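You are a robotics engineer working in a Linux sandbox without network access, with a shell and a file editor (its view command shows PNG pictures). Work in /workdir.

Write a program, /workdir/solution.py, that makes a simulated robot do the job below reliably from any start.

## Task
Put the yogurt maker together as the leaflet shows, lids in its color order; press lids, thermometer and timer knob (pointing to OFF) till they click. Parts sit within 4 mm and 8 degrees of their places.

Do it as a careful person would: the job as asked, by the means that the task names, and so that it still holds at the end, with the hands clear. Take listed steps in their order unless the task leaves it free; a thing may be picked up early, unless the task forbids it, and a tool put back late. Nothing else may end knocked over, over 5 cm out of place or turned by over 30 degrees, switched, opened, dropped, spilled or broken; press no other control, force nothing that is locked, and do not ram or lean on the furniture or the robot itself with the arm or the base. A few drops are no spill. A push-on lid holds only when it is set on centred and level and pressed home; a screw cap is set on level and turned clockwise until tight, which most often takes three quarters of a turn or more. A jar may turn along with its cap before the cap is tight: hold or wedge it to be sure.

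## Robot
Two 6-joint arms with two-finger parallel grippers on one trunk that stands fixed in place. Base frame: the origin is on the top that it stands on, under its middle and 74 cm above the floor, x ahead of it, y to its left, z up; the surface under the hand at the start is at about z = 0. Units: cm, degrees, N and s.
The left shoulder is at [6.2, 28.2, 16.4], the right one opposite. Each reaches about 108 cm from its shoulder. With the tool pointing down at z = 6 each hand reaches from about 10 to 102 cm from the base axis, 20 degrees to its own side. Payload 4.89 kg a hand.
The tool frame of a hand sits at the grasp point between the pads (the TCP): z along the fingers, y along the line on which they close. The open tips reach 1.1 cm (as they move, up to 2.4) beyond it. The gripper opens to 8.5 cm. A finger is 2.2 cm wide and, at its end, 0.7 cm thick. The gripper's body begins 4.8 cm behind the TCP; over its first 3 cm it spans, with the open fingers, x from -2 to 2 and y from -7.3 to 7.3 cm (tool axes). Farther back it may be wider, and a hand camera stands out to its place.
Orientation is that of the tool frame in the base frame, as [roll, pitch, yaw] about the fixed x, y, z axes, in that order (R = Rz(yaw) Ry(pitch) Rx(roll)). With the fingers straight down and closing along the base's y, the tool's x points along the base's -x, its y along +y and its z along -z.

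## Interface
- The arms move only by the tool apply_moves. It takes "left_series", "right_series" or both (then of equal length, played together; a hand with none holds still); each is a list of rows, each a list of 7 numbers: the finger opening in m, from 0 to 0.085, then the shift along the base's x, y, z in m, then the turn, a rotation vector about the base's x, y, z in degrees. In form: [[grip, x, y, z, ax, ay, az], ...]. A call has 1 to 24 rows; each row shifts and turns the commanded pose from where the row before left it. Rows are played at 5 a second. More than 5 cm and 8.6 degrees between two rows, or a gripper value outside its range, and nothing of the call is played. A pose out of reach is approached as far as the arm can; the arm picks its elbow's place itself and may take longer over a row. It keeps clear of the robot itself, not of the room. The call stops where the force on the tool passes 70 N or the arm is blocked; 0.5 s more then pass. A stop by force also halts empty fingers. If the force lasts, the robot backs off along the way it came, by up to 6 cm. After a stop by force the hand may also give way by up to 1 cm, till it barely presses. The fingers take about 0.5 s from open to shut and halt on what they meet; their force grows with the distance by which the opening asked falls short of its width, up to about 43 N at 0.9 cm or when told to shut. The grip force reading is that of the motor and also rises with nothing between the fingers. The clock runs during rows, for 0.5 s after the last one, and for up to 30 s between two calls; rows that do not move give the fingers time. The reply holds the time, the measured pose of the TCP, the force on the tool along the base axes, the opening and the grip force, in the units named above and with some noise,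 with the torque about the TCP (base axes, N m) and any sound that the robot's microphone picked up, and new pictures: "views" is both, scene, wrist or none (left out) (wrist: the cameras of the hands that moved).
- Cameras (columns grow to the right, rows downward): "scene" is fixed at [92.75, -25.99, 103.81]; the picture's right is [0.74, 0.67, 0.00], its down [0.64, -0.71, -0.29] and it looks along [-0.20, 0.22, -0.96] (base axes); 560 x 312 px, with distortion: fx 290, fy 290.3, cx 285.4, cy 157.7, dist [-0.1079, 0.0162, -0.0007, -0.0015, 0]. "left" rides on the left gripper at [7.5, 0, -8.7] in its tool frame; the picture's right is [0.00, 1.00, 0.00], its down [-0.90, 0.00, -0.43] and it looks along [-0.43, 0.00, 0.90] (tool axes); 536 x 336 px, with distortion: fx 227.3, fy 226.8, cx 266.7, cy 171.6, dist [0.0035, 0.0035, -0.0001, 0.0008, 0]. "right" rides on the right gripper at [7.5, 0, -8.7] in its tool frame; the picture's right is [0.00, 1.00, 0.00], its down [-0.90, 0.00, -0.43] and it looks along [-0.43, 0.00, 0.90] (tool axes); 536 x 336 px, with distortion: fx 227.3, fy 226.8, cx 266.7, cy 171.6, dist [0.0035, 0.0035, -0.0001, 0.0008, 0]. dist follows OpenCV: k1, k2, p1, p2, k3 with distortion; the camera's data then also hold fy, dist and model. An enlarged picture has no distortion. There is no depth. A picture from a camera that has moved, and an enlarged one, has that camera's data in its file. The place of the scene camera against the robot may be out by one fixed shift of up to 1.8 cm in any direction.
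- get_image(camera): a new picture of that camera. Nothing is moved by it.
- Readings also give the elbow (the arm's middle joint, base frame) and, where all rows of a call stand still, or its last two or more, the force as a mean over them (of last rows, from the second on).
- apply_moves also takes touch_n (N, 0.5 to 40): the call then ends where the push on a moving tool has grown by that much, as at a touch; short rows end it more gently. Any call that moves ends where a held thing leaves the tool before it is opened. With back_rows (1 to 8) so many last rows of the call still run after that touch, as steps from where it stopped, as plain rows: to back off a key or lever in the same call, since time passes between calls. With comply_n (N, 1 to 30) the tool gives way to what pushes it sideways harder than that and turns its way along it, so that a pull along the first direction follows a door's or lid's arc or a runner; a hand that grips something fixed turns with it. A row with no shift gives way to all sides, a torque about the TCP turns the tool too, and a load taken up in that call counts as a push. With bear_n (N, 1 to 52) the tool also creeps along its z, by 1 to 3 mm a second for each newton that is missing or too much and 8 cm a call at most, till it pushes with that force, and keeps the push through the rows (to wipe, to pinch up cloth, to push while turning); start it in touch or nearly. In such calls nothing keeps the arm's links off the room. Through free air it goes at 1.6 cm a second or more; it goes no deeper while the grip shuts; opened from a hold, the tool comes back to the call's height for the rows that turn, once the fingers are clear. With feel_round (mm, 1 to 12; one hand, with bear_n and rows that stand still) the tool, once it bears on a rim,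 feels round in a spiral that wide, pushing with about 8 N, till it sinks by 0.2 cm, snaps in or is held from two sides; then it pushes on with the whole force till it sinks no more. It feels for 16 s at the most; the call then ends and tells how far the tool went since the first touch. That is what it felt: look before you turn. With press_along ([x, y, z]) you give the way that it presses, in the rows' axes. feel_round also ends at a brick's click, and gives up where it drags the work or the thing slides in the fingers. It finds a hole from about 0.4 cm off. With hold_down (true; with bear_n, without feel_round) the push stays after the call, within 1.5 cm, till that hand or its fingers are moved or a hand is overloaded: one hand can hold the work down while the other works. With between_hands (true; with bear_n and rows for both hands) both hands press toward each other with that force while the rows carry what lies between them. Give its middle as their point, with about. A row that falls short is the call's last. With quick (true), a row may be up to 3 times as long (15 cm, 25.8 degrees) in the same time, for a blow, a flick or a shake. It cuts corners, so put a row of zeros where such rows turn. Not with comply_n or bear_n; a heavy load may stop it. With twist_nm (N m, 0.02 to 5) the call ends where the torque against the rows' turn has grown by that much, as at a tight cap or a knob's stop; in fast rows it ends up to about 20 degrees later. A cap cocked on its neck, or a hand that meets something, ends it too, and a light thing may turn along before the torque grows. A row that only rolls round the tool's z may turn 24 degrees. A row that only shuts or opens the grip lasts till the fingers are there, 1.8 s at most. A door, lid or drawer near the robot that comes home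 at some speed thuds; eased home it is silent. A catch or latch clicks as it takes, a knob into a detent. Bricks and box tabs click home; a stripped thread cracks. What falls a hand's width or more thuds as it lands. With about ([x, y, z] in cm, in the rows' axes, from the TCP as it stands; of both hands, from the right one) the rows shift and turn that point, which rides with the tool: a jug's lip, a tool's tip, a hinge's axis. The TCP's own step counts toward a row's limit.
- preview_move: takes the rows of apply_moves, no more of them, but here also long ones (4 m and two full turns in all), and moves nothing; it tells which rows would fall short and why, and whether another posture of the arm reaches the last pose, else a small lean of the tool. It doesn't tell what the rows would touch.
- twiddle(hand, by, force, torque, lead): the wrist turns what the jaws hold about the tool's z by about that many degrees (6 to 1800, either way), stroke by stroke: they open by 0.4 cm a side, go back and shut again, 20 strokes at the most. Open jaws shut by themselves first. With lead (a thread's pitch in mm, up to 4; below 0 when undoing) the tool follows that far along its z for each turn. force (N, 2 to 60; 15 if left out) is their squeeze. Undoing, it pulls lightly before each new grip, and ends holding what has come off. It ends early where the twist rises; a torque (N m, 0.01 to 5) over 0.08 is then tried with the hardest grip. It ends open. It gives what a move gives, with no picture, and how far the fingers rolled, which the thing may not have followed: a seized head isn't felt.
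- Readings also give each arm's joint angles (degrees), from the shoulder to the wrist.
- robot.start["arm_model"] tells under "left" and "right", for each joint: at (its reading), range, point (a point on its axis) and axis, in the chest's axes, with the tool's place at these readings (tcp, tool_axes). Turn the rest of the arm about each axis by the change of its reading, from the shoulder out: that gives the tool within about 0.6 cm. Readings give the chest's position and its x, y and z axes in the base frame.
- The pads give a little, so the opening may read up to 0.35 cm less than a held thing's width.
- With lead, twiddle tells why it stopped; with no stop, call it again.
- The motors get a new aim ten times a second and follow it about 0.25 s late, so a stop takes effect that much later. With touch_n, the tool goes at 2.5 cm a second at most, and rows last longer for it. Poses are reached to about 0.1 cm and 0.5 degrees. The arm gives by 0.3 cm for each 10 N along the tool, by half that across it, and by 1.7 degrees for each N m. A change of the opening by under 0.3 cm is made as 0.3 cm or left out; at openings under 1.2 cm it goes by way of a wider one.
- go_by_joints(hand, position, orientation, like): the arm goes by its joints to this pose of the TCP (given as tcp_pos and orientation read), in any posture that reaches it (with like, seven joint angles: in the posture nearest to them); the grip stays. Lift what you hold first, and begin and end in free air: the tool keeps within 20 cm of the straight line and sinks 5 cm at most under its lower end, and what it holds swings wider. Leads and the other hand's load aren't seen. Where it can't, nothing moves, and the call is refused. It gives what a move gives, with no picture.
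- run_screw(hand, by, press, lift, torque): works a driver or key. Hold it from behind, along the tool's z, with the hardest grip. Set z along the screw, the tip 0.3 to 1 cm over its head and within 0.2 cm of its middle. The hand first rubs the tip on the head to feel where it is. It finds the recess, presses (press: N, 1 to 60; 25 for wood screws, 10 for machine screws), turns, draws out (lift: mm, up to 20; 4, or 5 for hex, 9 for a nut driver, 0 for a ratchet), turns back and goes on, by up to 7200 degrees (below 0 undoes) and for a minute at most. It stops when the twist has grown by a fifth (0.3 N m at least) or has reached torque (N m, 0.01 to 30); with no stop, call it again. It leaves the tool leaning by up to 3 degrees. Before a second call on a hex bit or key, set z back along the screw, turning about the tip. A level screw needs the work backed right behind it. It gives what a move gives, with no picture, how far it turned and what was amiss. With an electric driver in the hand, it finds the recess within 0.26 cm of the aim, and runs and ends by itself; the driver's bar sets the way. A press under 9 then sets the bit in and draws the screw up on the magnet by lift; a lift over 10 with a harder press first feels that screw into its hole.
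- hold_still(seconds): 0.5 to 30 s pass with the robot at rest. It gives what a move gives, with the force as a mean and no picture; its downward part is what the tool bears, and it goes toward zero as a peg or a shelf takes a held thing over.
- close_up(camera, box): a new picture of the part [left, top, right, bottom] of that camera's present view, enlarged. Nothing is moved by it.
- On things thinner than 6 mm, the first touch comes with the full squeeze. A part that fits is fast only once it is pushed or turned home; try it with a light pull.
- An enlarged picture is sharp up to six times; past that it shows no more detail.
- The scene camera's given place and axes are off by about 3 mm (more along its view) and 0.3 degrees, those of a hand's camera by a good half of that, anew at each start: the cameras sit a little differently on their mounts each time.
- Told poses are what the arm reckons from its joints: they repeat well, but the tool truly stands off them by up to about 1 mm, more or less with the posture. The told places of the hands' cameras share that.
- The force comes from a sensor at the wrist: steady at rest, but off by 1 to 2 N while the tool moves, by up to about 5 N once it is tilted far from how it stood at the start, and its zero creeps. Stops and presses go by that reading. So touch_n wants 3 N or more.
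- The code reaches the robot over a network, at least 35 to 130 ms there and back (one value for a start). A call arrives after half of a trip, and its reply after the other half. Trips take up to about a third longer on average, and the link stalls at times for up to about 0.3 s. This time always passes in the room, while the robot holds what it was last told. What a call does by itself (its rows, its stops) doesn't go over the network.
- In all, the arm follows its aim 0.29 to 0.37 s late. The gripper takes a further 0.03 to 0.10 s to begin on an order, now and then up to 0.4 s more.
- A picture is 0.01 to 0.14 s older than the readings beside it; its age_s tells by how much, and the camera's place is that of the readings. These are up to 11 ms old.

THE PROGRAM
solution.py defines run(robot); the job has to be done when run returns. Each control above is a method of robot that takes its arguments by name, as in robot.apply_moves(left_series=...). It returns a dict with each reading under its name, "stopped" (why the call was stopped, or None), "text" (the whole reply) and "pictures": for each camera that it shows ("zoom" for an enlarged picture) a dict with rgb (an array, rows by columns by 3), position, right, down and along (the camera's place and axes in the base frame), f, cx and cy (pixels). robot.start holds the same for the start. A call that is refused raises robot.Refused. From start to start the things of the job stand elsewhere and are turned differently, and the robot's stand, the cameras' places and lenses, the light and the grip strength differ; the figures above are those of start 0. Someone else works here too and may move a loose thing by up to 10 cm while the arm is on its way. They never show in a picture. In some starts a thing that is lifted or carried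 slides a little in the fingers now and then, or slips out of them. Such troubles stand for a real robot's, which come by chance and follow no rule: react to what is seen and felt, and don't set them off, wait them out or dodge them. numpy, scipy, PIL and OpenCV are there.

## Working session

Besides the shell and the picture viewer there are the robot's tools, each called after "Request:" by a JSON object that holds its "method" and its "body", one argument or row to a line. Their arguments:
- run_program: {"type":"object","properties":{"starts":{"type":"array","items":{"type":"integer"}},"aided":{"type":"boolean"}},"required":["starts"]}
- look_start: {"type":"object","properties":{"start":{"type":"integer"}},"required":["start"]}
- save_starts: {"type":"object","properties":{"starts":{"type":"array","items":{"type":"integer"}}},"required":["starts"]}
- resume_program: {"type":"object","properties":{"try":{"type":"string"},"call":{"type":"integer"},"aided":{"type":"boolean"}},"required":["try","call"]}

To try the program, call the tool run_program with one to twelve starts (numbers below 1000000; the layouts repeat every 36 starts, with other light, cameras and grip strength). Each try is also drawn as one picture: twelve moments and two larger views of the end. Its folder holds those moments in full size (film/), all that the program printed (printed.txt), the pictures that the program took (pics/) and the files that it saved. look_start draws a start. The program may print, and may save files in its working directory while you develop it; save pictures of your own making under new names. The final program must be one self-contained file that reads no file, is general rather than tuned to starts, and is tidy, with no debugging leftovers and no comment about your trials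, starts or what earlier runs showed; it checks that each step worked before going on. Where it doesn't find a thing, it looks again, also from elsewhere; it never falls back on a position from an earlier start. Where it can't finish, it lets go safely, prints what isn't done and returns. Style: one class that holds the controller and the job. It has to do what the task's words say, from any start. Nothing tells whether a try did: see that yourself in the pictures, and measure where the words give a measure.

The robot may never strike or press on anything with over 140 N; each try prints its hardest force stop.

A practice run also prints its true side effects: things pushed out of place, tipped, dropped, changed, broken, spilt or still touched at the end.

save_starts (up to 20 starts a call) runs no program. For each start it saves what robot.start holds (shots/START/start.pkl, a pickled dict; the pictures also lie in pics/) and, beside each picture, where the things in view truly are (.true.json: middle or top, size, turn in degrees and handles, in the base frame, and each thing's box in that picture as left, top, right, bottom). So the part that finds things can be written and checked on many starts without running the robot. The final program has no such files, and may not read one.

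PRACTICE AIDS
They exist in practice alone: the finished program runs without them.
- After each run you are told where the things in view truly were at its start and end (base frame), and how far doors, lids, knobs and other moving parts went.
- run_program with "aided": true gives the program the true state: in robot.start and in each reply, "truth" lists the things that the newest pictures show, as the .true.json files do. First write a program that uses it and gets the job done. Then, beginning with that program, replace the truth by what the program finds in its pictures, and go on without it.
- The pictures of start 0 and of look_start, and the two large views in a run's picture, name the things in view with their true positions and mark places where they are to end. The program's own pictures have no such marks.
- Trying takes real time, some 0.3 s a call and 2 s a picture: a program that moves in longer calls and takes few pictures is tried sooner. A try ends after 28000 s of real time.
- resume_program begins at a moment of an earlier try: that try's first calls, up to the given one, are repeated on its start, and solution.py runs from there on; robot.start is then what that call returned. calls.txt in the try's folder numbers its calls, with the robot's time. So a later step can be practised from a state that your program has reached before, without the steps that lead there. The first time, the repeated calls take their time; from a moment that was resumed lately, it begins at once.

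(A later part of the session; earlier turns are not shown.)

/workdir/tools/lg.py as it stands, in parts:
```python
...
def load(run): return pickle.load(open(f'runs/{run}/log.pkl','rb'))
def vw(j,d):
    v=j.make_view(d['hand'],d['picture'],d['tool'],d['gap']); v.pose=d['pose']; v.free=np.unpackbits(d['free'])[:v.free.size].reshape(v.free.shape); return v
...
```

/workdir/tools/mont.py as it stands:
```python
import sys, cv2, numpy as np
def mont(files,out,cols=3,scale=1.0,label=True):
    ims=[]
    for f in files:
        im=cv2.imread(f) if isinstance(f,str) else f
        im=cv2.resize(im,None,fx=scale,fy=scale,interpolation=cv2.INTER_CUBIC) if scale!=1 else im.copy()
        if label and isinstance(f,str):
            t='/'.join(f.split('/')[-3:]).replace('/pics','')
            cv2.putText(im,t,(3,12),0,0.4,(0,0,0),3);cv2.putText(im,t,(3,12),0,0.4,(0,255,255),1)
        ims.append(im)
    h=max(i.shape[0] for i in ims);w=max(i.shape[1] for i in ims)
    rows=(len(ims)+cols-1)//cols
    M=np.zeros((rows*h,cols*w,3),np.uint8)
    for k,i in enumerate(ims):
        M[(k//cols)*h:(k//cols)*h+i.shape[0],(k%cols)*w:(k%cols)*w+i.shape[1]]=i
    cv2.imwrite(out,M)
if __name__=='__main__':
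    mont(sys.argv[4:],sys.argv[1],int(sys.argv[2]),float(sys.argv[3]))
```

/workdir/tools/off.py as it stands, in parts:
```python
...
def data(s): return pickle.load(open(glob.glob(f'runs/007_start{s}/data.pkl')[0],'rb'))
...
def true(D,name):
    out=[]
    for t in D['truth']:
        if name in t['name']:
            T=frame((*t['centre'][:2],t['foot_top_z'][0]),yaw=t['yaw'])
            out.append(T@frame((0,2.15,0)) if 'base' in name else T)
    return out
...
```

```bash
cd /workdir && cat tools/ev.py && cat tools/lg.py && cat dev/x0.py x.sh && cat tools/off.py && ls shots | head -50 && ls runs/012_start35
```

```text
exec(open('tools/lg.py').read().split("if __name__")[0])
RACK_TINT="green"
j=J()
OFF={"base":(0,-2.15,2.85),"rack":(0,0,2.3),"jar":(0,0,3.4),"cover":(0,0,3.85),"thermometer":(0,0,-2.5),"knob":(0,0,.8)}
def tp(e):
    t=e['true']; T=frame(t['centre'],yaw=t['yaw'])@frame(-np.array(OFF.get(e['kind'],(0,0,.62))))
    for z in (0,.5,2.2,5.0,8.1,5.9):
        if abs(T[2,3]-z)<0.12 and e['what'] not in ('check_load','in hand'): T[2,3]=z
    if e['kind']=='rack' and abs(wrap(heading(T[:3,0])-heading(e['pose'][:3,0])))>90: T=T@frame(yaw=180)
    return T
def entries(runs,sel):
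    out=[]
    for r in runs:
        seen=set()
        for e in load(r):
            if e['true'] and e['true']['tilt']<1 and sel(e) and (e['index'],e['kind']) not in seen and apart(tp(e),e['pose'])<1: e['run']=r; out.append(e); seen.add((e['index'],e['kind']))
    return out
RUNS=['011_start3','011_start4','012_start0','012_start5','012_start15','012_start35']
def evaluate(E,fr,tag,pert=0.3,show=False):
    rng=np.random.default_rng(1); R=[];t0=time.time()
    for e in E:
        v=vw(j,e['views'][-1]); T=tp(e); ax=v.tool[:3,:3]
        g=frame((*rng.uniform(-pert,pert,2),0))@T@frame(yaw=rng.uniform(-1,1)*fr[5]*.4)
        f=j.refine([v],e['kind'],g,fr,ax); e['fit']=f
        rv=Rotation.from_matrix(f.pose[:3,:3]@T[:3,:3].T).as_rotvec(degrees=True)@ax
        c=np.array(OFF.get(e['kind'],(0,0,.62)))*(e['kind']!='base')
        R.append([*((carry(f.pose,c)-carry(T,c))@ax),*rv,f.match,f.seen])
        if show: print(e['run'],e['index'],e['what'],np.array(R[-1]))
    R=np.array(R); print(f'{tag:22s} n{len(R)} mean',R.mean(0),'sd',R.std(0)[:6],'max',np.abs(R).max(0)[:6],f'minmatch {R[:,6].min():.2f} {(time.time()-t0)/len(R):.2f}s')
    return R
exec(open('tools/off.py').read())
def load(run): return pickle.load(open(f'runs/{run}/log.pkl','rb'))
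def vw(j,d):
    v=j.make_view(d['hand'],d['picture'],d['tool'],d['gap']); v.pose=d['pose']; v.free=np.unpackbits(d['free'])[:v.free.size].reshape(v.free.shape); return v
def sheet(run,sel,out='v/a.png',cols=3,scale=0.6,S=2):
    j=J(); ims=[]
    for e in load(run) if isinstance(run,str) else sum((load(r) for r in run),[]):
        if sel(e):
            v=vw(j,e['views'][-1]); im=draw(j,v,e['kind'],e['pose'],S=S); cv2.putText(im,f"#{e['index']} {e['what']} {e['kind']} {e['match']:.2f}",(5,28),0,0.9,(0,255,255),2); ims.append(im)
    mont(ims,out,cols,scale); print(len(ims))
if __name__=='__main__' and len(sys.argv)>2:
    idx=[int(a) for a in sys.argv[2:]]; sheet(sys.argv[1],lambda e:e['index'] in idx)


def bare(robot, hand, grip):
    j = YogurtMakerJob.__new__(YogurtMakerJob)
    j.robot, j.reply, j.hand = Spy(robot), robot.start, hand
    j.grip = {"left": 8.5, "right": 8.5}; j.grip[hand] = grip
    j.mount = {h: np.eye(4) for h in SIDE}; j.loose, j.fitted = [], []
    j.lens = {hand: j.make_view(hand, robot.get_image(camera=hand)["pictures"][hand], j.tool(), 8.5)}
    return j
def brief(j, tag=""):
    r, h = j.reply, j.hand
    extra = [l for l in r["text"].split("\n") if not l.startswith(("left_", "right_", "chest", "time_s", "right joints", "left joints", "stops so far"))]
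    print(tag, r["time_s"], r[h + "_tcp_pos"], r[h + "_orientation"], "F", r[h + "_wrist_force"], "T", r[h + "_ft_torque"], "gap", r[h + "_finger_gap"], extra)
#!/bin/bash
cd /workdir; cat src/*.py dev/hook.py dev/x0.py $1 > solution.py
import sys,pickle,time,glob; sys.path.insert(0,'tools')
from mont import mont
src=open('src/10_head.py').read()+"class J:\n    def __init__(self): self.mount={'left':np.eye(4),'right':np.eye(4)}\n"+open('src/30_shapes.py').read()+open('src/40_sight.py').read()
exec(src)
np.set_printoptions(precision=2,suppress=True,linewidth=200)
STARTS=[0,1,2,9,11,12,14,19,21,26,30,35]
def data(s): return pickle.load(open(glob.glob(f'runs/007_start{s}/data.pkl')[0],'rb'))
def views(j,D,tag,hand=None):
    return [j.make_view(e['hand'],e['pic'],frame(e['pos'],turn('xyz',e['ori'])),e['gap']) for e in D['log'] if e['tag']==tag and hand in (None,e['hand'])]
def true(D,name):
    out=[]
    for t in D['truth']:
        if name in t['name']:
            T=frame((*t['centre'][:2],t['foot_top_z'][0]),yaw=t['yaw'])
            out.append(T@frame((0,2.15,0)) if 'base' in name else T)
    return out
def err(a,b): return np.array([*(a[:3,3]-b[:3,3]),wrap(heading(a[:3,0])-heading(b[:3,0]))])
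def draw(j,v,kind,pose,S=2,im=None,reach=0.12):
    if im is None:
        im=cv2.resize((v.rgb[:,:,::-1]*(0.6+0.4*v.free[...,None])).astype(np.uint8),None,fx=S,fy=S,interpolation=cv2.INTER_CUBIC)
    t=j.trace(v,kind,pose,reach); q=j.project(v,carry(pose,t.points))
    for p,tr,o,se in zip(q,t.trust,t.offset,t.seen):
        if se: cv2.circle(im,tuple(int(round(c)) for c in (p+.5)*S-.5),1,(0,255,0) if tr>.5 and abs(o)<max(1,.06*t.scale) else (255,0,255),-1)
    return im
def crop(j,v,pose,im,S=2,w=200):
    c=(j.project(v,pose[:3,3])*S).astype(int); im=cv2.copyMakeBorder(im,w,w,w,w,0); c=np.clip(c,0,[im.shape[1]-2*w,im.shape[0]-2*w]); return im[c[1]:c[1]+2*w,c[0]:c[0]+2*w]
0
1
10
11
12
13
14
15
16
17
19
2
20
21
22
23
24
25
26
27
28
29
3
30
31
32
33
34
35
36
37
4
5
53
54
6
7
8
9
calls.txt
film
film.png
log.pkl
pics
printed.txt
solution.py
states.pkl
```

View /workdir/start0/pics/000_scene.png

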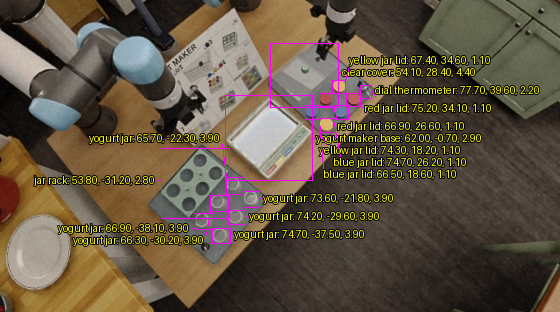

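```bash
cd /workdir && grep -n "" runs/012_start35/printed.txt | sed -n '/DONE cover/,$p' | head -70; ls v | head -80; python3 - <<'E'
import pickle
D=pickle.load(open('runs/007_start12/data.pkl','rb'))
print([ (e['tag'],e['hand']) for e in D['log']])
for t in D['truth']: print(t)
E
```

```text
363:DONE cover c511 t=707.6 in base [ 0.08 -0.03  5.  ]
364:  #135 c514 search-sight thermometer at [76.08 44.96  1.  ] yaw 90.0 tilt 145.0 m0.60 s0.00 err [0.18 0.09 0.05] yaw -76.0 truetilt 145
365:  #135 c514 sight thermometer at [76.11 44.91  1.05] yaw 91.1 tilt 146.1 m0.95 s1.00 err [0.1  0.   0.12] yaw -74.9 truetilt 145
366:TAKE thermometer c514 t=715.0 yaw -85 lean 16 room 1.81
367:  #136 c518 take thermometer at [76.07 44.92  1.15] yaw 90.9 tilt 147.5 m0.90 s0.70 err [ 0.11 -0.04  0.26] yaw -75.1 truetilt 145
368:  c519 feel in take left 0.01 F [2.0, -0.4, -0.4]
369:  #137 c521 take thermometer at [76.07 44.92  1.15] yaw 90.9 tilt 147.5 m0.67 s0.06 err [ 0.01 -0.04  0.26] yaw -75.1 truetilt 145
370:Trying again: the thermometer is held askew
371:  #139 c527 search-survey thermometer at [71.63 41.67  1.  ] yaw -135.0 tilt 145.0 m0.48 s0.00 err [-5.38 -5.64  0.05] yaw 59.0 truetilt 146
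372:  #139 c527 search-survey holder at [72.26 41.17  0.5 ] yaw 0.0 tilt 0.0 m0.87 s0.00 
373:  #140 c529 search-sight thermometer at [73.26 41.92  1.  ] yaw 180.0 tilt 145.0 m0.55 s0.00 err [-4.18 -4.38  0.05] yaw 14.0 truetilt 146
374:  #140 c529 sight thermometer at [72.54 42.    1.74] yaw -179.8 tilt 151.2 m0.34 s1.00 err [-4.61 -3.97  0.93] yaw 14.2 truetilt 146
375:Trying again: the thermometer is not where it was
376:  #142 c535 search-survey thermometer at [71.63 41.67  1.  ] yaw -135.0 tilt 145.0 m0.49 s0.00 err [-5.38 -5.64  0.05] yaw 59.0 truetilt 146
377:  #142 c535 search-survey holder at [72.26 41.17  0.5 ] yaw 0.0 tilt 0.0 m0.87 s0.00 
378:  #143 c537 search-sight thermometer at [73.26 41.92  1.  ] yaw 180.0 tilt 145.0 m0.54 s0.00 err [-4.18 -4.38  0.05] yaw 14.0 truetilt 146
379:  #143 c537 sight thermometer at [72.67 42.19  1.65] yaw 179.9 tilt 149.9 m0.40 s1.00 err [-4.57 -4.21  0.82] yaw 13.9 truetilt 146
380:Trying again: the thermometer is not where it was
381:  #145 c543 search-survey thermometer at [71.63 41.67  1.  ] yaw -135.0 tilt 145.0 m0.50 s0.00 err [-5.38 -5.64  0.05] yaw 59.0 truetilt 146
382:  #145 c543 search-survey holder at [72.26 41.17  0.5 ] yaw 0.0 tilt 0.0 m0.85 s0.00 
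383:  #146 c545 search-sight thermometer at [73.13 41.8   1.  ] yaw 180.0 tilt 145.0 m0.52 s0.00 err [-4.3  -4.5   0.05] yaw 14.0 truetilt 146
384:  #146 c545 sight thermometer at [72.77 42.14  1.46] yaw -179.9 tilt 150.7 m0.47 s1.00 err [-4.45 -4.22  0.64] yaw 14.1 truetilt 146
385:Trying again: the thermometer is not where it was
386:  #148 c551 search-survey thermometer at [76.13 44.92  1.  ] yaw 90.0 tilt 145.0 m0.49 s0.00 err [0.13 0.06 0.05] yaw -76.0 truetilt 146
387:  #148 c551 search-survey holder at [72.26 41.17  0.5 ] yaw 0.0 tilt 0.0 m0.87 s0.00 
388:Traceback (most recent call last):
389:  File "<frozen runpy>", line 203, in _run_module_as_main
390:  File "<frozen runpy>", line 88, in _run_code
393:  File "solution.py", line 1038, in run
394:    YogurtMakerJob(Spy(robot)).run()
395:    ~~~~~~~~~~~~~~~~~~~~~~~~~~~~~~^^
396:  File "solution.py", line 969, in run
397:    self.fit("thermometer", cover, frame((GROMMET_X, 0, GROMMET_H + HEAD_H)))
398:    ~~~~~~~~^^^^^^^^^^^^^^^^^^^^^^^^^^^^^^^^^^^^^^^^^^^^^^^^^^^^^^^^^^^^^^^^^
399:  File "solution.py", line 1018, in fit
400:    part = super().fit(*a); print(f"DONE {part.kind} c{self.robot.calls} t={self.reply['time_s']} in base {carry(inverse(self.base.pose), part.pose[:3, 3])}")
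401:  File "solution.py", line 958, in fit
402:    raise RuntimeError("gave up on the " + kind)
403:RuntimeError: gave up on the thermometer
a.png
b.png
cal.pkl
cal10.pkl
sol_011.py
src_011
[('survey', 'right'), ('survey', 'left'), ('cal', 'right'), ('cal', 'right'), ('cal', 'right'), ('tray', 'right'), ('rack', 'right'), ('jar', 'right'), ('knob', 'right'), ('cal', 'left'), ('cal', 'left'), ('cal', 'left'), ('leaflet', 'left'), ('tray', 'left'), ('cover', 'left'), ('lid', 'left'), ('thermo', 'left'), ('thermo', 'left'), ('thermo', 'left')]
{'name': 'yogurt maker base', 'centre': [65.9, -11.9, 2.9], 'size': [24.0, 21.3, 5.7], 'yaw': 93.0, 'tilt': 0, 'foot_top_z': [0.0, 5.7]}
{'name': 'jar rack', 'centre': [53.9, -40.7, 2.8], 'size': [21.2, 14.2, 4.6], 'yaw': 93.0, 'tilt': 0, 'foot_top_z': [0.5, 5.1]}
{'name': 'yogurt jar', 'centre': [74.6, -47.6, 3.9], 'size': [4.8, 4.8, 6.8], 'yaw': 93.0, 'tilt': 0, 'foot_top_z': [0.5, 7.3]}
{'name': 'yogurt jar', 'centre': [66.7, -47.9, 3.9], 'size': [4.8, 4.8, 6.8], 'yaw': 93.0, 'tilt': 0, 'foot_top_z': [0.5, 7.3]}
{'name': 'yogurt jar', 'centre': [74.3, -39.7, 3.9], 'size': [4.8, 4.8, 6.8], 'yaw': 93.0, 'tilt': 0, 'foot_top_z': [0.5, 7.3]}
{'name': 'yogurt jar', 'centre': [66.4, -40.0, 3.9], 'size': [4.8, 4.8, 6.8], 'yaw': 93.0, 'tilt': 0, 'foot_top_z': [0.5, 7.3]}
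{'name': 'yogurt jar', 'centre': [73.9, -31.8, 3.9], 'size': [4.8, 4.8, 6.8], 'yaw': 93.0, 'tilt': 0, 'foot_top_z': [0.5, 7.3]}
{'name': 'yogurt jar', 'centre': [66.0, -32.2, 3.9], 'size': [4.8, 4.8, 6.8], 'yaw': 93.0, 'tilt': 0, 'foot_top_z': [0.5, 7.3]}
{'name': 'clear cover', 'centre': [54.3, 17.8, 4.4], 'size': [22.8, 15.8, 7.7], 'yaw': 88.0, 'tilt': 0, 'foot_top_z': [0.5, 8.2]}
{'name': 'red jar lid', 'centre': [67.1, 16.5, 1.1], 'size': [5.3, 5.3, 1.2], 'yaw': 88.0, 'tilt': 0, 'foot_top_z': [0.5, 1.8]}
{'name': 'red jar lid', 'centre': [75.1, 24.3, 1.1], 'size': [5.3, 5.3, 1.2], 'yaw': 88.0, 'tilt': 0, 'foot_top_z': [0.5, 1.8]}
{'name': 'yellow jar lid', 'centre': [74.7, 8.3, 1.1], 'size': [5.3, 5.3, 1.2], 'yaw': 88.0, 'tilt': 0, 'foot_top_z': [0.5, 1.8]}
{'name': 'yellow jar lid', 'centre': [67.3, 24.5, 1.1], 'size': [5.3, 5.3, 1.2], 'yaw': 88.0, 'tilt': 0, 'foot_top_z': [0.5, 1.8]}
{'name': 'blue jar lid', 'centre': [74.9, 16.3, 1.1], 'size': [5.3, 5.3, 1.2], 'yaw': 88.0, 'tilt': 0, 'foot_top_z': [0.5, 1.8]}
{'name': 'blue jar lid', 'centre': [66.9, 8.5, 1.1], 'size': [5.3, 5.3, 1.2], 'yaw': 88.0, 'tilt': 0, 'foot_top_z': [0.5, 1.8]}
{'name': 'dial thermometer', 'centre': [74.9, 30.9, 2.2], 'size': [3.4, 3.4, 5.0], 'yaw': 154.0, 'tilt': 90, 'foot_top_z': [0.5, 3.9]}
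```

```bash
cd /workdir && python3 - <<'E'
import json,glob
for s in list(range(0,36))+[54]:
    fs=glob.glob(f'shots/{s}/**/*.true.json',recursive=True)
    if not fs: continue
    T={}
    for f in fs:
        d=json.load(open(f))
        L=d if isinstance(d,list) else d.get('things',d)
        for t in L: T.setdefault(t['name'],t)
    if s==0: print(fs, list(T.keys()), T['dial thermometer'])
    def g(n):
        for k,t in T.items():
            if n in k: return t
    o=[]
    for n in ('leaflet','maker base','clear cover','thermometer','holder','rack'):
        t=g(n)
        o.append(f"{n[:6]} "+(str([round(x,1) for x in t['centre']])+f" y{t['yaw']:.0f} t{t.get('tilt',0):.0f}" if t else '-'))
    print(s,' | '.join(o))
E
```

```text
['shots/0/pics/000_scene.true.json', 'shots/0/pics/000_right.true.json', 'shots/0/pics/000_left.true.json'] ['yogurt maker base', 'jar rack', 'yogurt jar', 'clear cover', 'red jar lid', 'yellow jar lid', 'blue jar lid', 'dial thermometer'] {'name': 'dial thermometer', 'centre': [77.7, 39.6, 2.2], 'size': [3.4, 3.4, 5.0], 'yaw': -92.0, 'tilt': 90, 'foot_top_z': [0.5, 3.9], 'box': [360, 85, 371, 98]}
0 leafle - | maker  [62.0, -0.7, 2.9] y91 t0 | clear  [54.1, 28.4, 4.4] y87 t0 | thermo [77.7, 39.6, 2.2] y-92 t90 | holder - | rack [53.8, -31.2, 2.8] y94 t0
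1 leafle - | maker  [51.8, -10.5, 2.9] y89 t0 | clear  [44.9, 18.6, 4.4] y90 t0 | thermo [58.2, 31.8, 2.2] y-139 t90 | holder - | rack [43.2, -37.6, 2.8] y89 t0
2 leafle - | maker  [57.5, -5.7, 2.9] y86 t0 | clear  [49.9, 22.7, 4.4] y91 t0 | thermo [68.5, 36.4, 2.2] y107 t90 | holder - | rack [49.5, -33.6, 2.8] y85 t0
3 leafle - | maker  [49.6, -7.0, 2.9] y90 t0 | clear  [39.0, 21.9, 4.4] y91 t0 | thermo [56.9, 35.9, 3.4] y91 t0 | holder - | rack [39.6, -34.7, 2.8] y93 t0
4 leafle - | maker  [50.7, -11.2, 2.9] y81 t0 | clear  [44.3, 17.0, 4.4] y90 t0 | thermo [62.3, 30.8, 3.4] y90 t0 | holder - | rack [44.3, -38.5, 2.8] y90 t0
5 leafle - | maker  [58.5, 4.9, 2.9] y93 t0 | clear  [49.3, 32.0, 4.4] y90 t0 | thermo [67.3, 45.8, 3.4] y90 t0 | holder - | rack [49.2, -26.9, 2.8] y96 t0
6 leafle - | maker  [49.7, -6.8, 2.9] y92 t0 | clear  [44.3, 22.0, 4.4] y90 t0 | thermo [62.3, 35.8, 3.4] y90 t0 | holder - | rack [42.4, -35.7, 2.8] y-95 t0
7 leafle - | maker  [50.4, -6.1, 2.9] y90 t0 | clear  [39.3, 22.0, 4.4] y90 t0 | thermo [57.3, 35.8, 3.4] y90 t0 | holder - | rack [39.6, -35.0, 2.8] y87 t0
8 leafle - | maker  [49.4, -1.3, 2.9] y95 t0 | clear  [39.3, 27.0, 4.4] y90 t0 | thermo [57.3, 40.8, 3.4] y90 t0 | holder - | rack [38.8, -29.6, 2.8] y90 t0
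9 leafle - | maker  [57.3, 3.6, 2.9] y84 t0 | clear  [44.3, 32.0, 4.4] y90 t0 | thermo [64.7, 46.2, 2.2] y-157 t90 | holder - | rack [44.3, -23.5, 2.8] y90 t0
10 leafle - | maker  [60.9, 3.2, 2.9] y87 t0 | clear  [54.3, 32.0, 4.4] y90 t0 | thermo [72.3, 45.8, 3.4] y90 t0 | holder - | rack [53.9, -23.4, 2.8] y90 t0
11 leafle - | maker  [57.1, -6.6, 2.9] y88 t0 | clear  [49.3, 22.0, 4.4] y90 t0 | thermo [62.2, 34.5, 2.2] y-87 t90 | holder - | rack [49.0, -33.4, 2.8] y90 t0
12 leafle - | maker  [65.9, -11.9, 2.9] y93 t0 | clear  [54.3, 17.8, 4.4] y88 t0 | thermo [74.9, 30.9, 2.2] y154 t90 | holder - | rack [53.9, -40.7, 2.8] y93 t0
13 leafle - | maker  [59.0, -11.0, 2.9] y90 t0 | clear  [49.6, 17.0, 4.4] y91 t0 | thermo [67.5, 30.9, 3.4] y91 t0 | holder - | rack [49.3, -39.7, 2.8] y92 t0
14 leafle - | maker  [60.5, 4.4, 2.9] y87 t0 | clear  [49.1, 32.9, 4.4] y93 t0 | thermo [63.3, 47.3, 2.2] y-143 t90 | holder - | rack [48.6, -23.2, 2.8] y90 t0
15 leafle - | maker  [48.0, 3.5, 2.9] y-87 t0 | clear  [39.3, 32.0, 4.4] y90 t0 | thermo [57.3, 45.8, 3.4] y90 t0 | holder - | rack [39.7, -27.4, 2.8] y96 t0
16 leafle - | maker  [48.6, -0.1, 2.9] y93 t0 | clear  [39.3, 27.0, 4.4] y90 t0 | thermo [57.3, 40.8, 3.4] y90 t0 | holder - | rack [39.7, -29.8, 2.8] y92 t0
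17 leafle - | maker  [52.0, 8.9, 2.9] y-4 t0 | clear  [39.3, 37.0, 4.4] y90 t0 | thermo [57.3, 50.8, 3.4] y90 t0 | holder - | rack [39.5, -20.3, 2.8] y97 t0
19 leafle - | maker  [54.0, 4.0, 2.9] y90 t0 | clear  [44.3, 32.0, 4.4] y90 t0 | thermo [67.9, 45.0, 2.2] y-74 t90 | holder - | rack [43.7, -23.9, 2.8] y91 t0
20 leafle - | maker  [66.2, -1.9, 2.9] y88 t0 | clear  [54.3, 27.0, 4.4] y90 t0 | thermo [72.3, 40.8, 3.4] y90 t0 | holder - | rack [54.6, -29.1, 2.8] y89 t0
21 leafle - | maker  [56.0, -6.6, 2.9] y89 t0 | clear  [44.6, 22.2, 4.4] y93 t0 | thermo [55.9, 36.6, 2.2] y161 t90 | holder - | rack [43.9, -32.8, 2.8] y90 t0
22 leafle - | maker  [52.5, -11.8, 2.9] y89 t0 | clear  [39.3, 17.0, 4.4] y90 t0 | thermo [57.3, 30.8, 3.4] y90 t0 | holder - | rack [38.3, -39.5, 2.8] y91 t0
23 leafle - | maker  [60.9, -0.5, 2.9] y89 t0 | clear  [49.3, 27.0, 4.4] y90 t0 | thermo [67.3, 40.8, 3.4] y90 t0 | holder - | rack [49.3, -28.9, 2.8] y86 t0
24 leafle - | maker  [48.8, -2.3, 2.9] y-179 t0 | clear  [39.3, 27.0, 4.4] y90 t0 | thermo [57.3, 40.8, 3.4] y90 t0 | holder - | rack [39.3, -28.5, 2.8] y90 t0
25 leafle - | maker  [53.5, 3.6, 2.9] y88 t0 | clear  [44.3, 32.0, 4.4] y90 t0 | thermo [62.3, 45.8, 3.4] y90 t0 | holder - | rack [43.8, -28.5, 2.8] y86 t0
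26 leafle - | maker  [55.3, -5.3, 2.9] y93 t0 | clear  [44.3, 22.0, 4.4] y90 t0 | thermo [68.1, 34.5, 2.2] y-90 t90 | holder - | rack [43.2, -35.5, 2.8] y91 t0
27 leafle - | maker  [65.3, -1.6, 2.9] y87 t0 | clear  [54.3, 27.0, 4.4] y90 t0 | thermo [72.3, 40.8, 3.4] y90 t0 | holder - | rack [53.7, -31.0, 2.8] y91 t0
28 leafle - | maker  [57.0, 4.2, 2.9] y2 t0 | clear  [44.3, 32.0, 4.4] y90 t0 | thermo [62.3, 45.8, 3.4] y90 t0 | holder - | rack [44.3, -23.5, 2.8] y90 t0
29 leafle - | maker  [65.5, -2.2, 2.9] y1 t0 | clear  [54.3, 27.0, 4.4] y90 t0 | thermo [72.3, 40.8, 3.4] y90 t0 | holder - | rack [55.0, -30.0, 2.8] y90 t0
30 leafle - | maker  [52.8, 5.0, 2.9] y89 t0 | clear  [44.0, 33.4, 4.4] y93 t0 | thermo [58.1, 47.0, 2.2] y-96 t90 | holder - | rack [44.1, -22.6, 2.8] y89 t0
31 leafle - | maker  [65.8, 4.2, 2.9] y89 t0 | clear  [54.3, 32.0, 4.4] y90 t0 | thermo [72.3, 45.8, 3.4] y90 t0 | holder - | rack [54.4, -26.4, 2.8] y92 t0
32 leafle - | maker  [66.0, -0.6, 2.9] y89 t0 | clear  [54.3, 27.0, 4.4] y90 t0 | thermo [72.3, 40.8, 3.4] y90 t0 | holder - | rack [54.1, -30.5, 2.8] y80 t0
33 leafle - | maker  [61.9, -2.3, 2.9] y-7 t0 | clear  [49.3, 27.0, 4.4] y90 t0 | thermo [67.3, 40.8, 3.4] y90 t0 | holder - | rack [49.3, -28.5, 2.8] y90 t0
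34 leafle - | maker  [55.7, 9.4, 2.9] y85 t0 | clear  [44.3, 37.0, 4.4] y90 t0 | thermo [62.3, 50.8, 3.4] y90 t0 | holder - | rack [44.8, -19.8, 2.8] y89 t0
35 leafle - | maker  [62.1, -1.1, 2.9] y-6 t0 | clear  [54.6, 26.8, 4.4] y92 t0 | thermo [75.9, 46.3, 3.0] y165 t144 | holder - | rack [54.9, -28.5, 2.8] y83 t0
54 leafle - | maker  [64.8, -1.4, 2.9] y90 t0 | clear  [54.3, 27.0, 4.4] y90 t0 | thermo [72.3, 40.8, 3.4] y90 t0 | holder - | rack [54.3, -30.8, 2.8] y94 t0
```

```bash
cd /workdir && python3 - <<'E'
exec(open('tools/off.py').read())
ims=[]
for s in (0,12,35,1):
    D=data(s)
    for e in D['log']:
        if e['tag']=='leaflet':
            print(s,e['pos'],e['ori'],e['pic']['position'],e['pic']['along'],e['pic']['rgb'].shape)
            ims.append(cv2.resize(np.ascontiguousarray(e['pic']['rgb'][:,:,::-1]),None,fx=1.6,fy=1.6,interpolation=cv2.INTER_CUBIC))
mont(ims,'v/a.png',2,1.0)
E
```

```text
0 [57.87, 7.31, 28.02] [179.6, 0.1, 19.7] [64.95  9.92 36.7 ] [-0.4  -0.15 -0.9 ] (336, 536, 3)
12 [61.93, -3.93, 28.02] [179.7, -0.3, 20.1] [68.92 -1.32 36.76] [-0.4  -0.15 -0.91] (336, 536, 3)
35 [58.02, 7.01, 27.99] [179.8, -0.1, 19.9] [65.05  9.56 36.69] [-0.4  -0.15 -0.9 ] (336, 536, 3)
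1 [47.83, -2.5, 27.94] [179.6, 0.0, 20.2] [54.85  0.12 36.69] [-0.4  -0.15 -0.9 ] (336, 536, 3)
```

View /workdir/v/a.png

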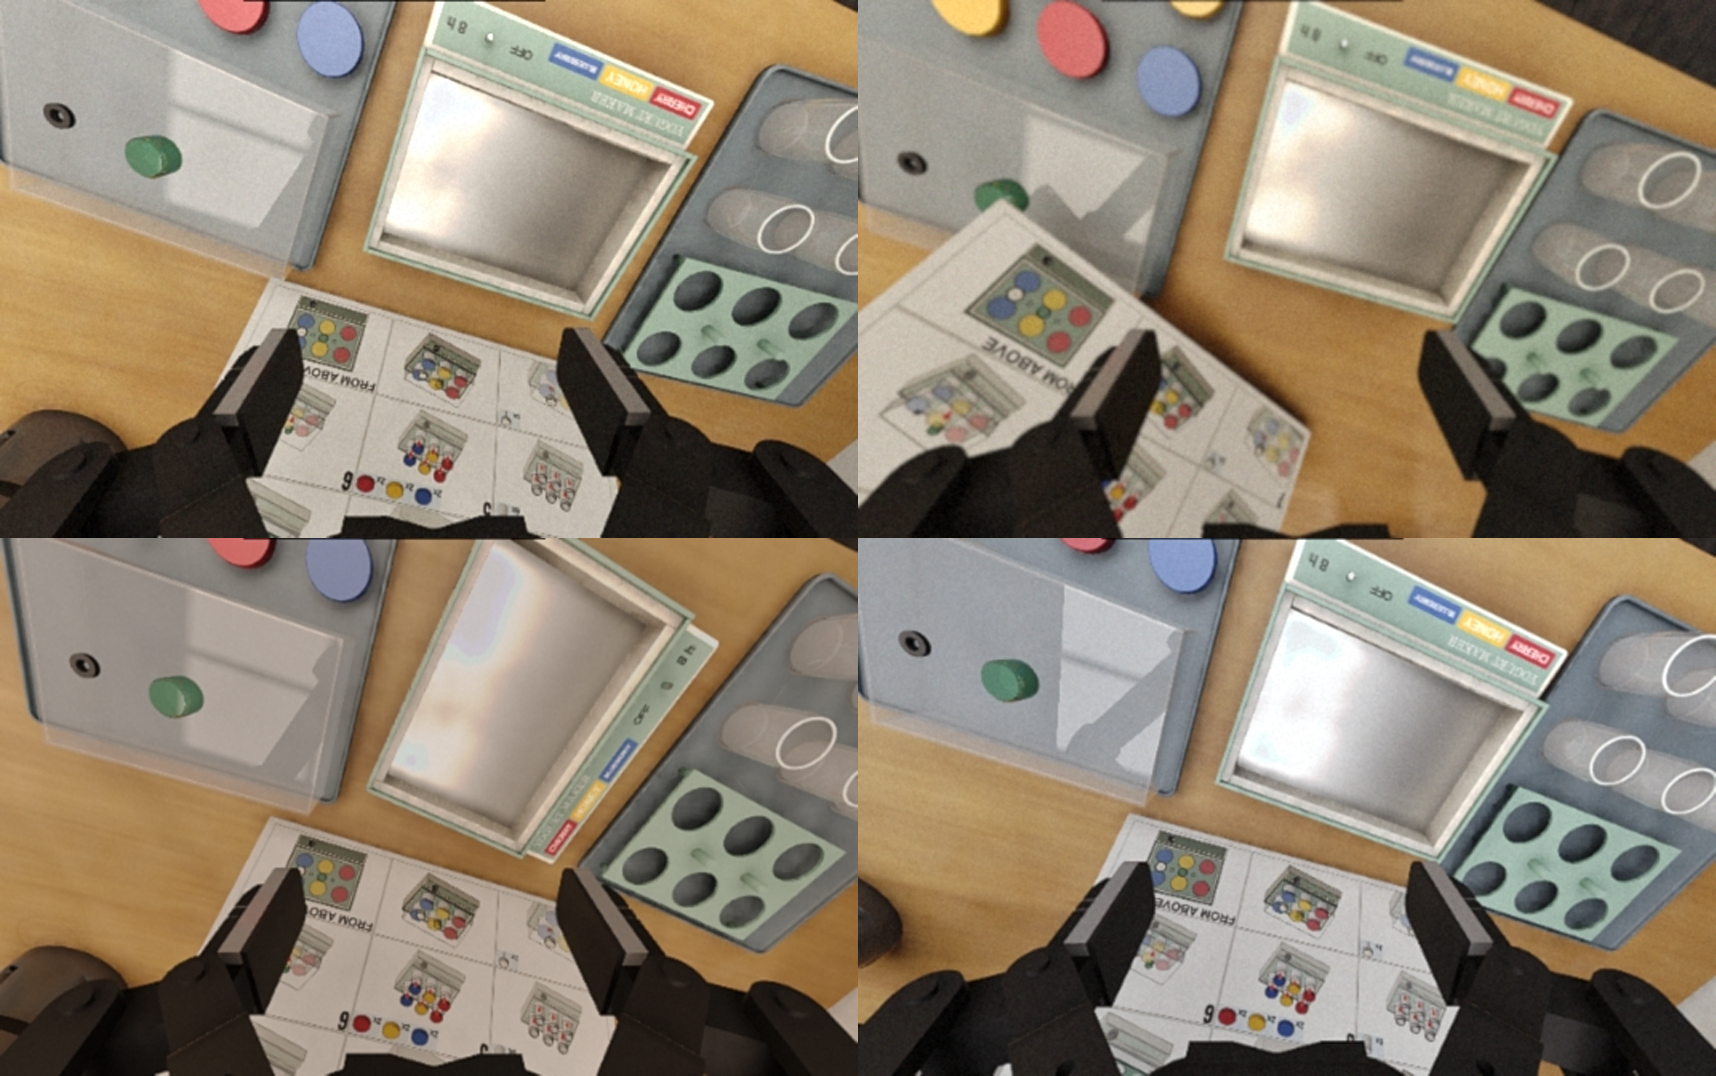

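```bash
cd /workdir && for r in 011_start3 011_start4 012_start35 012_start5; do echo $r; grep -E "^TAKE|feel in (enter|press|put)|push" runs/$r/printed.txt | sed -E 's/ +c[0-9]+//; s/ F \[.*//; s/ t=.*//; s/feel in //; s/ snapped//; s/ dz [-0-9.]+//' | tr '\n' ';' | sed 's/TAKE/\n/g'; echo; done; cat tools/t8.py | head -40
```

```text
011_start3
push 4 -0.02 [-2.4, -1.5, 17.2] False;push 6 -0.13 [-5.6, -4.3, 24.6] True;push 4 -0.17 [-0.9, 0.3, 14.4] False;push 7 -0.2 [-2.0, 2.4, 23.8] True;push 4 -0.16 [-2.4, 0.3, 14.3] False;push 6 -0.21 [-2.0, 2.5, 20.9] True;push 5 -0.45 [-1.2, 0.5, 13.4] False;push 6 -0.15 [-3.1, 2.1, 23.3] True;push 4 -0.26 [-2.6, 1.9, 13.1] True;push 4 -0.17 [-2.1, -0.1, 16.8] False;push 5 -0.21 [-3.2, -0.4, 19.3] True;push 4 -0.18 [-2.1, 0.0, 14.1] False;push 5 -0.17 [-3.7, 0.8, 19.2] True;
011_start4
push 3 -0.05 [-2.1, -3.3, 13.8] False;push 6 -0.18 [-5.6, -3.5, 23.3] True;push 5 -0.27 [-2.3, 2.2, 15.4] False;push 6 -0.14 [-2.2, 2.4, 22.2] True;push 5 -0.14 [-1.5, 0.9, 18.1] False;push 7 -0.22 [-3.1, 1.3, 25.3] True;push 4 -0.14 [-1.8, 1.6, 14.2] False;push 5 -0.21 [-2.2, 0.8, 18.7] True;push 8 -0.83 [-2.9, 0.6, 14.8] True;push 4 -0.21 [-1.9, 0.3, 15.1] False;push 7 -0.19 [-3.0, 2.6, 27.7] True;push 5 -0.32 [-3.1, 1.5, 16.0] True;push 3 -0.01 [-3.9, 0.8, 15.0] False;push 13 -2.77 [0.0, -0.7, 0.6] False;
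012_start35

 knob; enter left 0.79; push 12 peak 18.2 False; press left 0.68; push 50 peak 35.0 True;
 rack; enter left 0.64;
 jar; enter left 0.66;
 jar; enter left 0.40;
 jar; enter left 0.59;
 jar; enter left 0.60;
 jar; enter left 0.62;
 jar; enter left 0.61;
 red; enter left 0.70; push 12 peak 13.7 False; press left 0.89; push 50 peak 18.7 True;
 red;
 red; enter left 0.75; push 12 peak 13.6 False; press left 0.84; push 50 peak 25.8 True;
 yellow; enter left 0.71; push 12 peak 17.2 False; press left 0.88; push 50 peak 26.0 True;
 yellow; enter left 0.76; push 12 peak 16.9 False; press left 0.87; push 50 peak 20.6 True;
 blue; enter left 0.75; push 12 peak 16.1 False; press left 0.87; push 50 peak 24.2 True;
 blue; enter left 0.82; push 12 peak 15.6 False; press left 0.81; push 50 peak 23.5 True;
 cover; enter left 0.95;
 thermometer;
012_start5

 knob; enter left 0.56; push 12 peak 16.1 False; press left 0.74; push 50 peak 33.0 True;
 rack;
 rack; enter left 0.57;
 jar; enter left 0.61;
 jar; enter left 0.93;
 jar; enter left 0.57;
 jar; enter left 0.64;
 jar; enter left 3.01; enter left 2.61; enter left 2.58;
 jar;
exec(open('tools/ev.py').read()); exec(open('tools/tune.py').read().replace("reaches=(0.3,0.15,0.1)","").replace("t.found","(t.pixels+t.offset[:,None]*t.across)"))
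def vw(j,d):
    v=j.make_view(d['hand'],d['picture'],d['tool'],d['gap']); v.pose=d['pose']; return v
H=[]
for run in RUNS:
    L=load(run)
    for a,e in enumerate(L):
        if e['kind']=='rack' and e['what'] in('find_seat','measure') and L[a-1]['kind']=='jar' and L[a-1]['what'] in('check_load','in hand','SLID') and L[a-1]['true']['tilt']<1:
            H.append(dict(L[a-1],views=e['views'],run=run))
E=entries(RUNS,lambda e:e['kind']=='jar' and e['what'] in('take','find_seat','put','sight','measure'))
tune(j,[[[vw(j,e['views'][-1])],'jar',tp(e),(.3,.3,0,0,0,0)] for e in H+[e for e in E if e['what']=='sight']],['BODY_R','FOOT_0','FOOT_F'],0,4,reach=0.12)
for w in ('sight','take','find_seat','put','measure'): evaluate([e for e in E if e['what']==w],(.5,.5,0,0,0,0),'jar '+w)
evaluate(H,(.5,.2,0,0,0,0),'jar held',0.1); evaluate(H,(.6,.15,1,0,8,0),'jar held free',0.1)
mont([draw(j,vw(j,e['views'][-1]),'jar',e['fit'].pose,S=3)[360:900,570:1050] for e in H[::3][:8]],'v/a.png',4)
```

```bash
cd /workdir && sed -i 's/^BODY_R, FOOT_0, FOOT_F = .*/BODY_R, FOOT_0, FOOT_F = 2.1, 0.41, 0.32/' src/10_head.py && python3 - <<'E'
exec(open('tools/ev.py').read())
L=[e for e in load('012_start35') if e['kind'] in('cover',) and not e['what'].startswith('search')]
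print([(e['index'],e['what']) for e in L])
ims=[cv2.resize(vw(j,e['views'][-1]).rgb[:,:,::-1].astype(np.uint8),None,fx=1.3,fy=1.3) for e in L[:6]]
mont(ims,'v/a.png',3,0.9)
E
```

```text
[(128, 'sight'), (129, 'take'), (130, 'take'), (131, 'check_load'), (133, 'check_load'), (134, 'put')]
```

View /workdir/v/a.png

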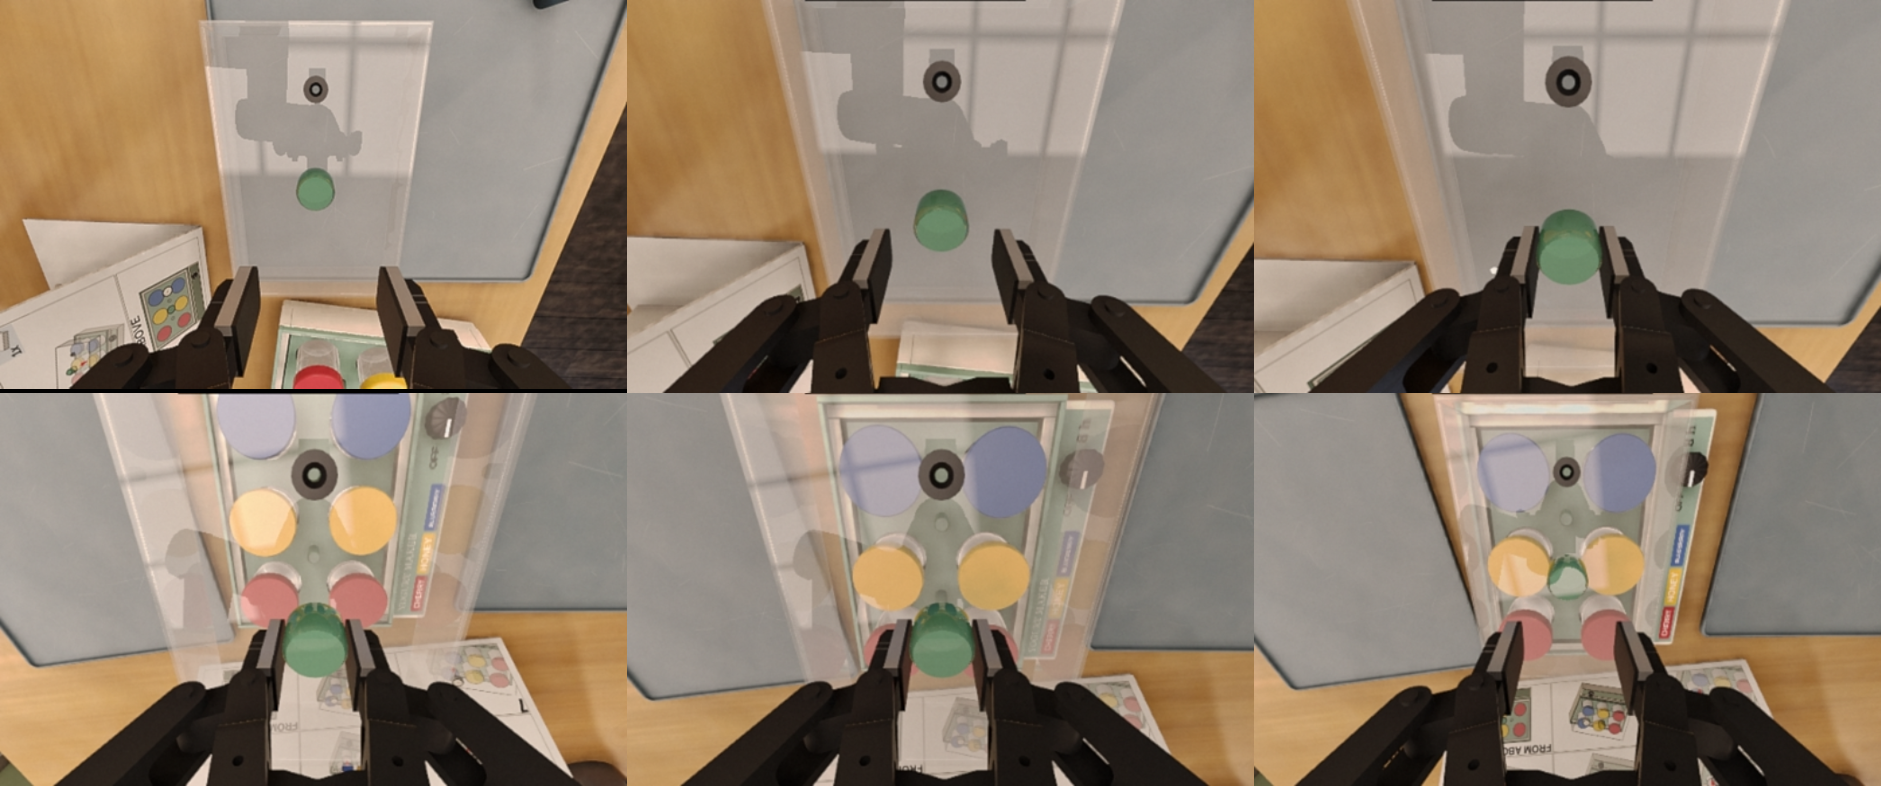

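```bash
cd /workdir && sed -n '/DONE blue/,/DONE cover/p' runs/012_start35/printed.txt | tail -22 | cut -c1-200; python3 - <<'E'
exec(open('tools/off.py').read())
ims=[]
for s in (12,0):
    for n in ('scene','left'):
        im=cv2.imread(f'shots/{s}/pics/000_{n}.png')
        if n=='scene': im=im[0:200,130:450]
        ims.append(cv2.resize(im,(900,563),interpolation=cv2.INTER_CUBIC))
mont(ims,'v/a.png',2,1.0)
E
```

```text
  c468 feel in enter left 0.82 F [0.7, -0.2, 2.0]
  c473 push 12 peak 15.6 dz 0.01 snapped False
  c480 feel in press left 0.81 F [0.5, -1.2, 1.4]
  HEARD 675.0 ['heard: snap']
  c488 push 50 peak 23.5 dz -0.05 snapped True
  #127 c490 put blue at [69.23 -3.59  8.1 ] yaw -6.9 tilt 0.0 m0.97 s1.00 err [0.13 0.01 0.02] yaw -98.9 truetilt 0
DONE blue c490 t=678.1 in base [ 7.26 -3.87  8.1 ]
  #128 c492 search-sight cover at [54.71 26.71  0.5 ] yaw 92.5 tilt 0.0 m0.98 s0.00 err [ 0.11 -0.09 -0.05] yaw 0.5 truetilt 0
  #128 c492 sight cover at [54.73 26.74  0.5 ] yaw 92.0 tilt 0.0 m0.87 s1.00 err [ 0.13 -0.06 -0.05] yaw 0.0 truetilt 0
TAKE cover c492 t=681.7 yaw -88 lean 0 room 9.00
  #129 c496 take cover at [54.68 26.73  0.5 ] yaw 92.1 tilt 0.0 m0.90 s1.00 err [ 0.08 -0.07 -0.05] yaw 0.1 truetilt 0
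  c497 feel in take left 0.06 F [0.8, -0.6, 0.6]
  #130 c499 take cover at [54.74 26.73  0.5 ] yaw 92.1 tilt 0.0 m1.00 s0.71 err [ 0.04 -0.07 -0.05] yaw 0.1 truetilt 0
  gap 2.99 held [ 0.05 -0.03  8.42]
  #131 c502 check_load cover at [58.98  1.48 13.51] yaw -6.5 tilt 0.2 m0.96 s0.71 err [-0.02  0.06 -0.04] yaw 0.5 truetilt 0
  load [-0.01  0.    0.  ] [ 0.    0.   -0.09] gap 2.99
  #132 c503 find_seat base at [62.51  1.05  0.  ] yaw -6.4 tilt 0.0 m0.64 s0.69 err [ 0.07  0.01 -0.05] yaw -0.4 truetilt 0
  #133 c507 check_load cover at [62.52  1.13 10.52] yaw -6.0 tilt 0.2 m0.88 s0.71 err [ 0.02  0.02 -0.03] yaw -0.0 truetilt 0
  load [-0.01 -0.01  0.  ] [ 0.   -0.    0.09] gap 2.99
  c508 feel in enter left 0.95 F [-0.3, 0.2, -2.0]
  #134 c511 put cover at [62.58  1.01  5.  ] yaw -6.3 tilt 0.0 m0.67 s1.00 err [-0.12  0.01 -0.35] yaw -0.3 truetilt 2
DONE cover c511 t=707.6 in base [ 0.08 -0.03  5.  ]
```

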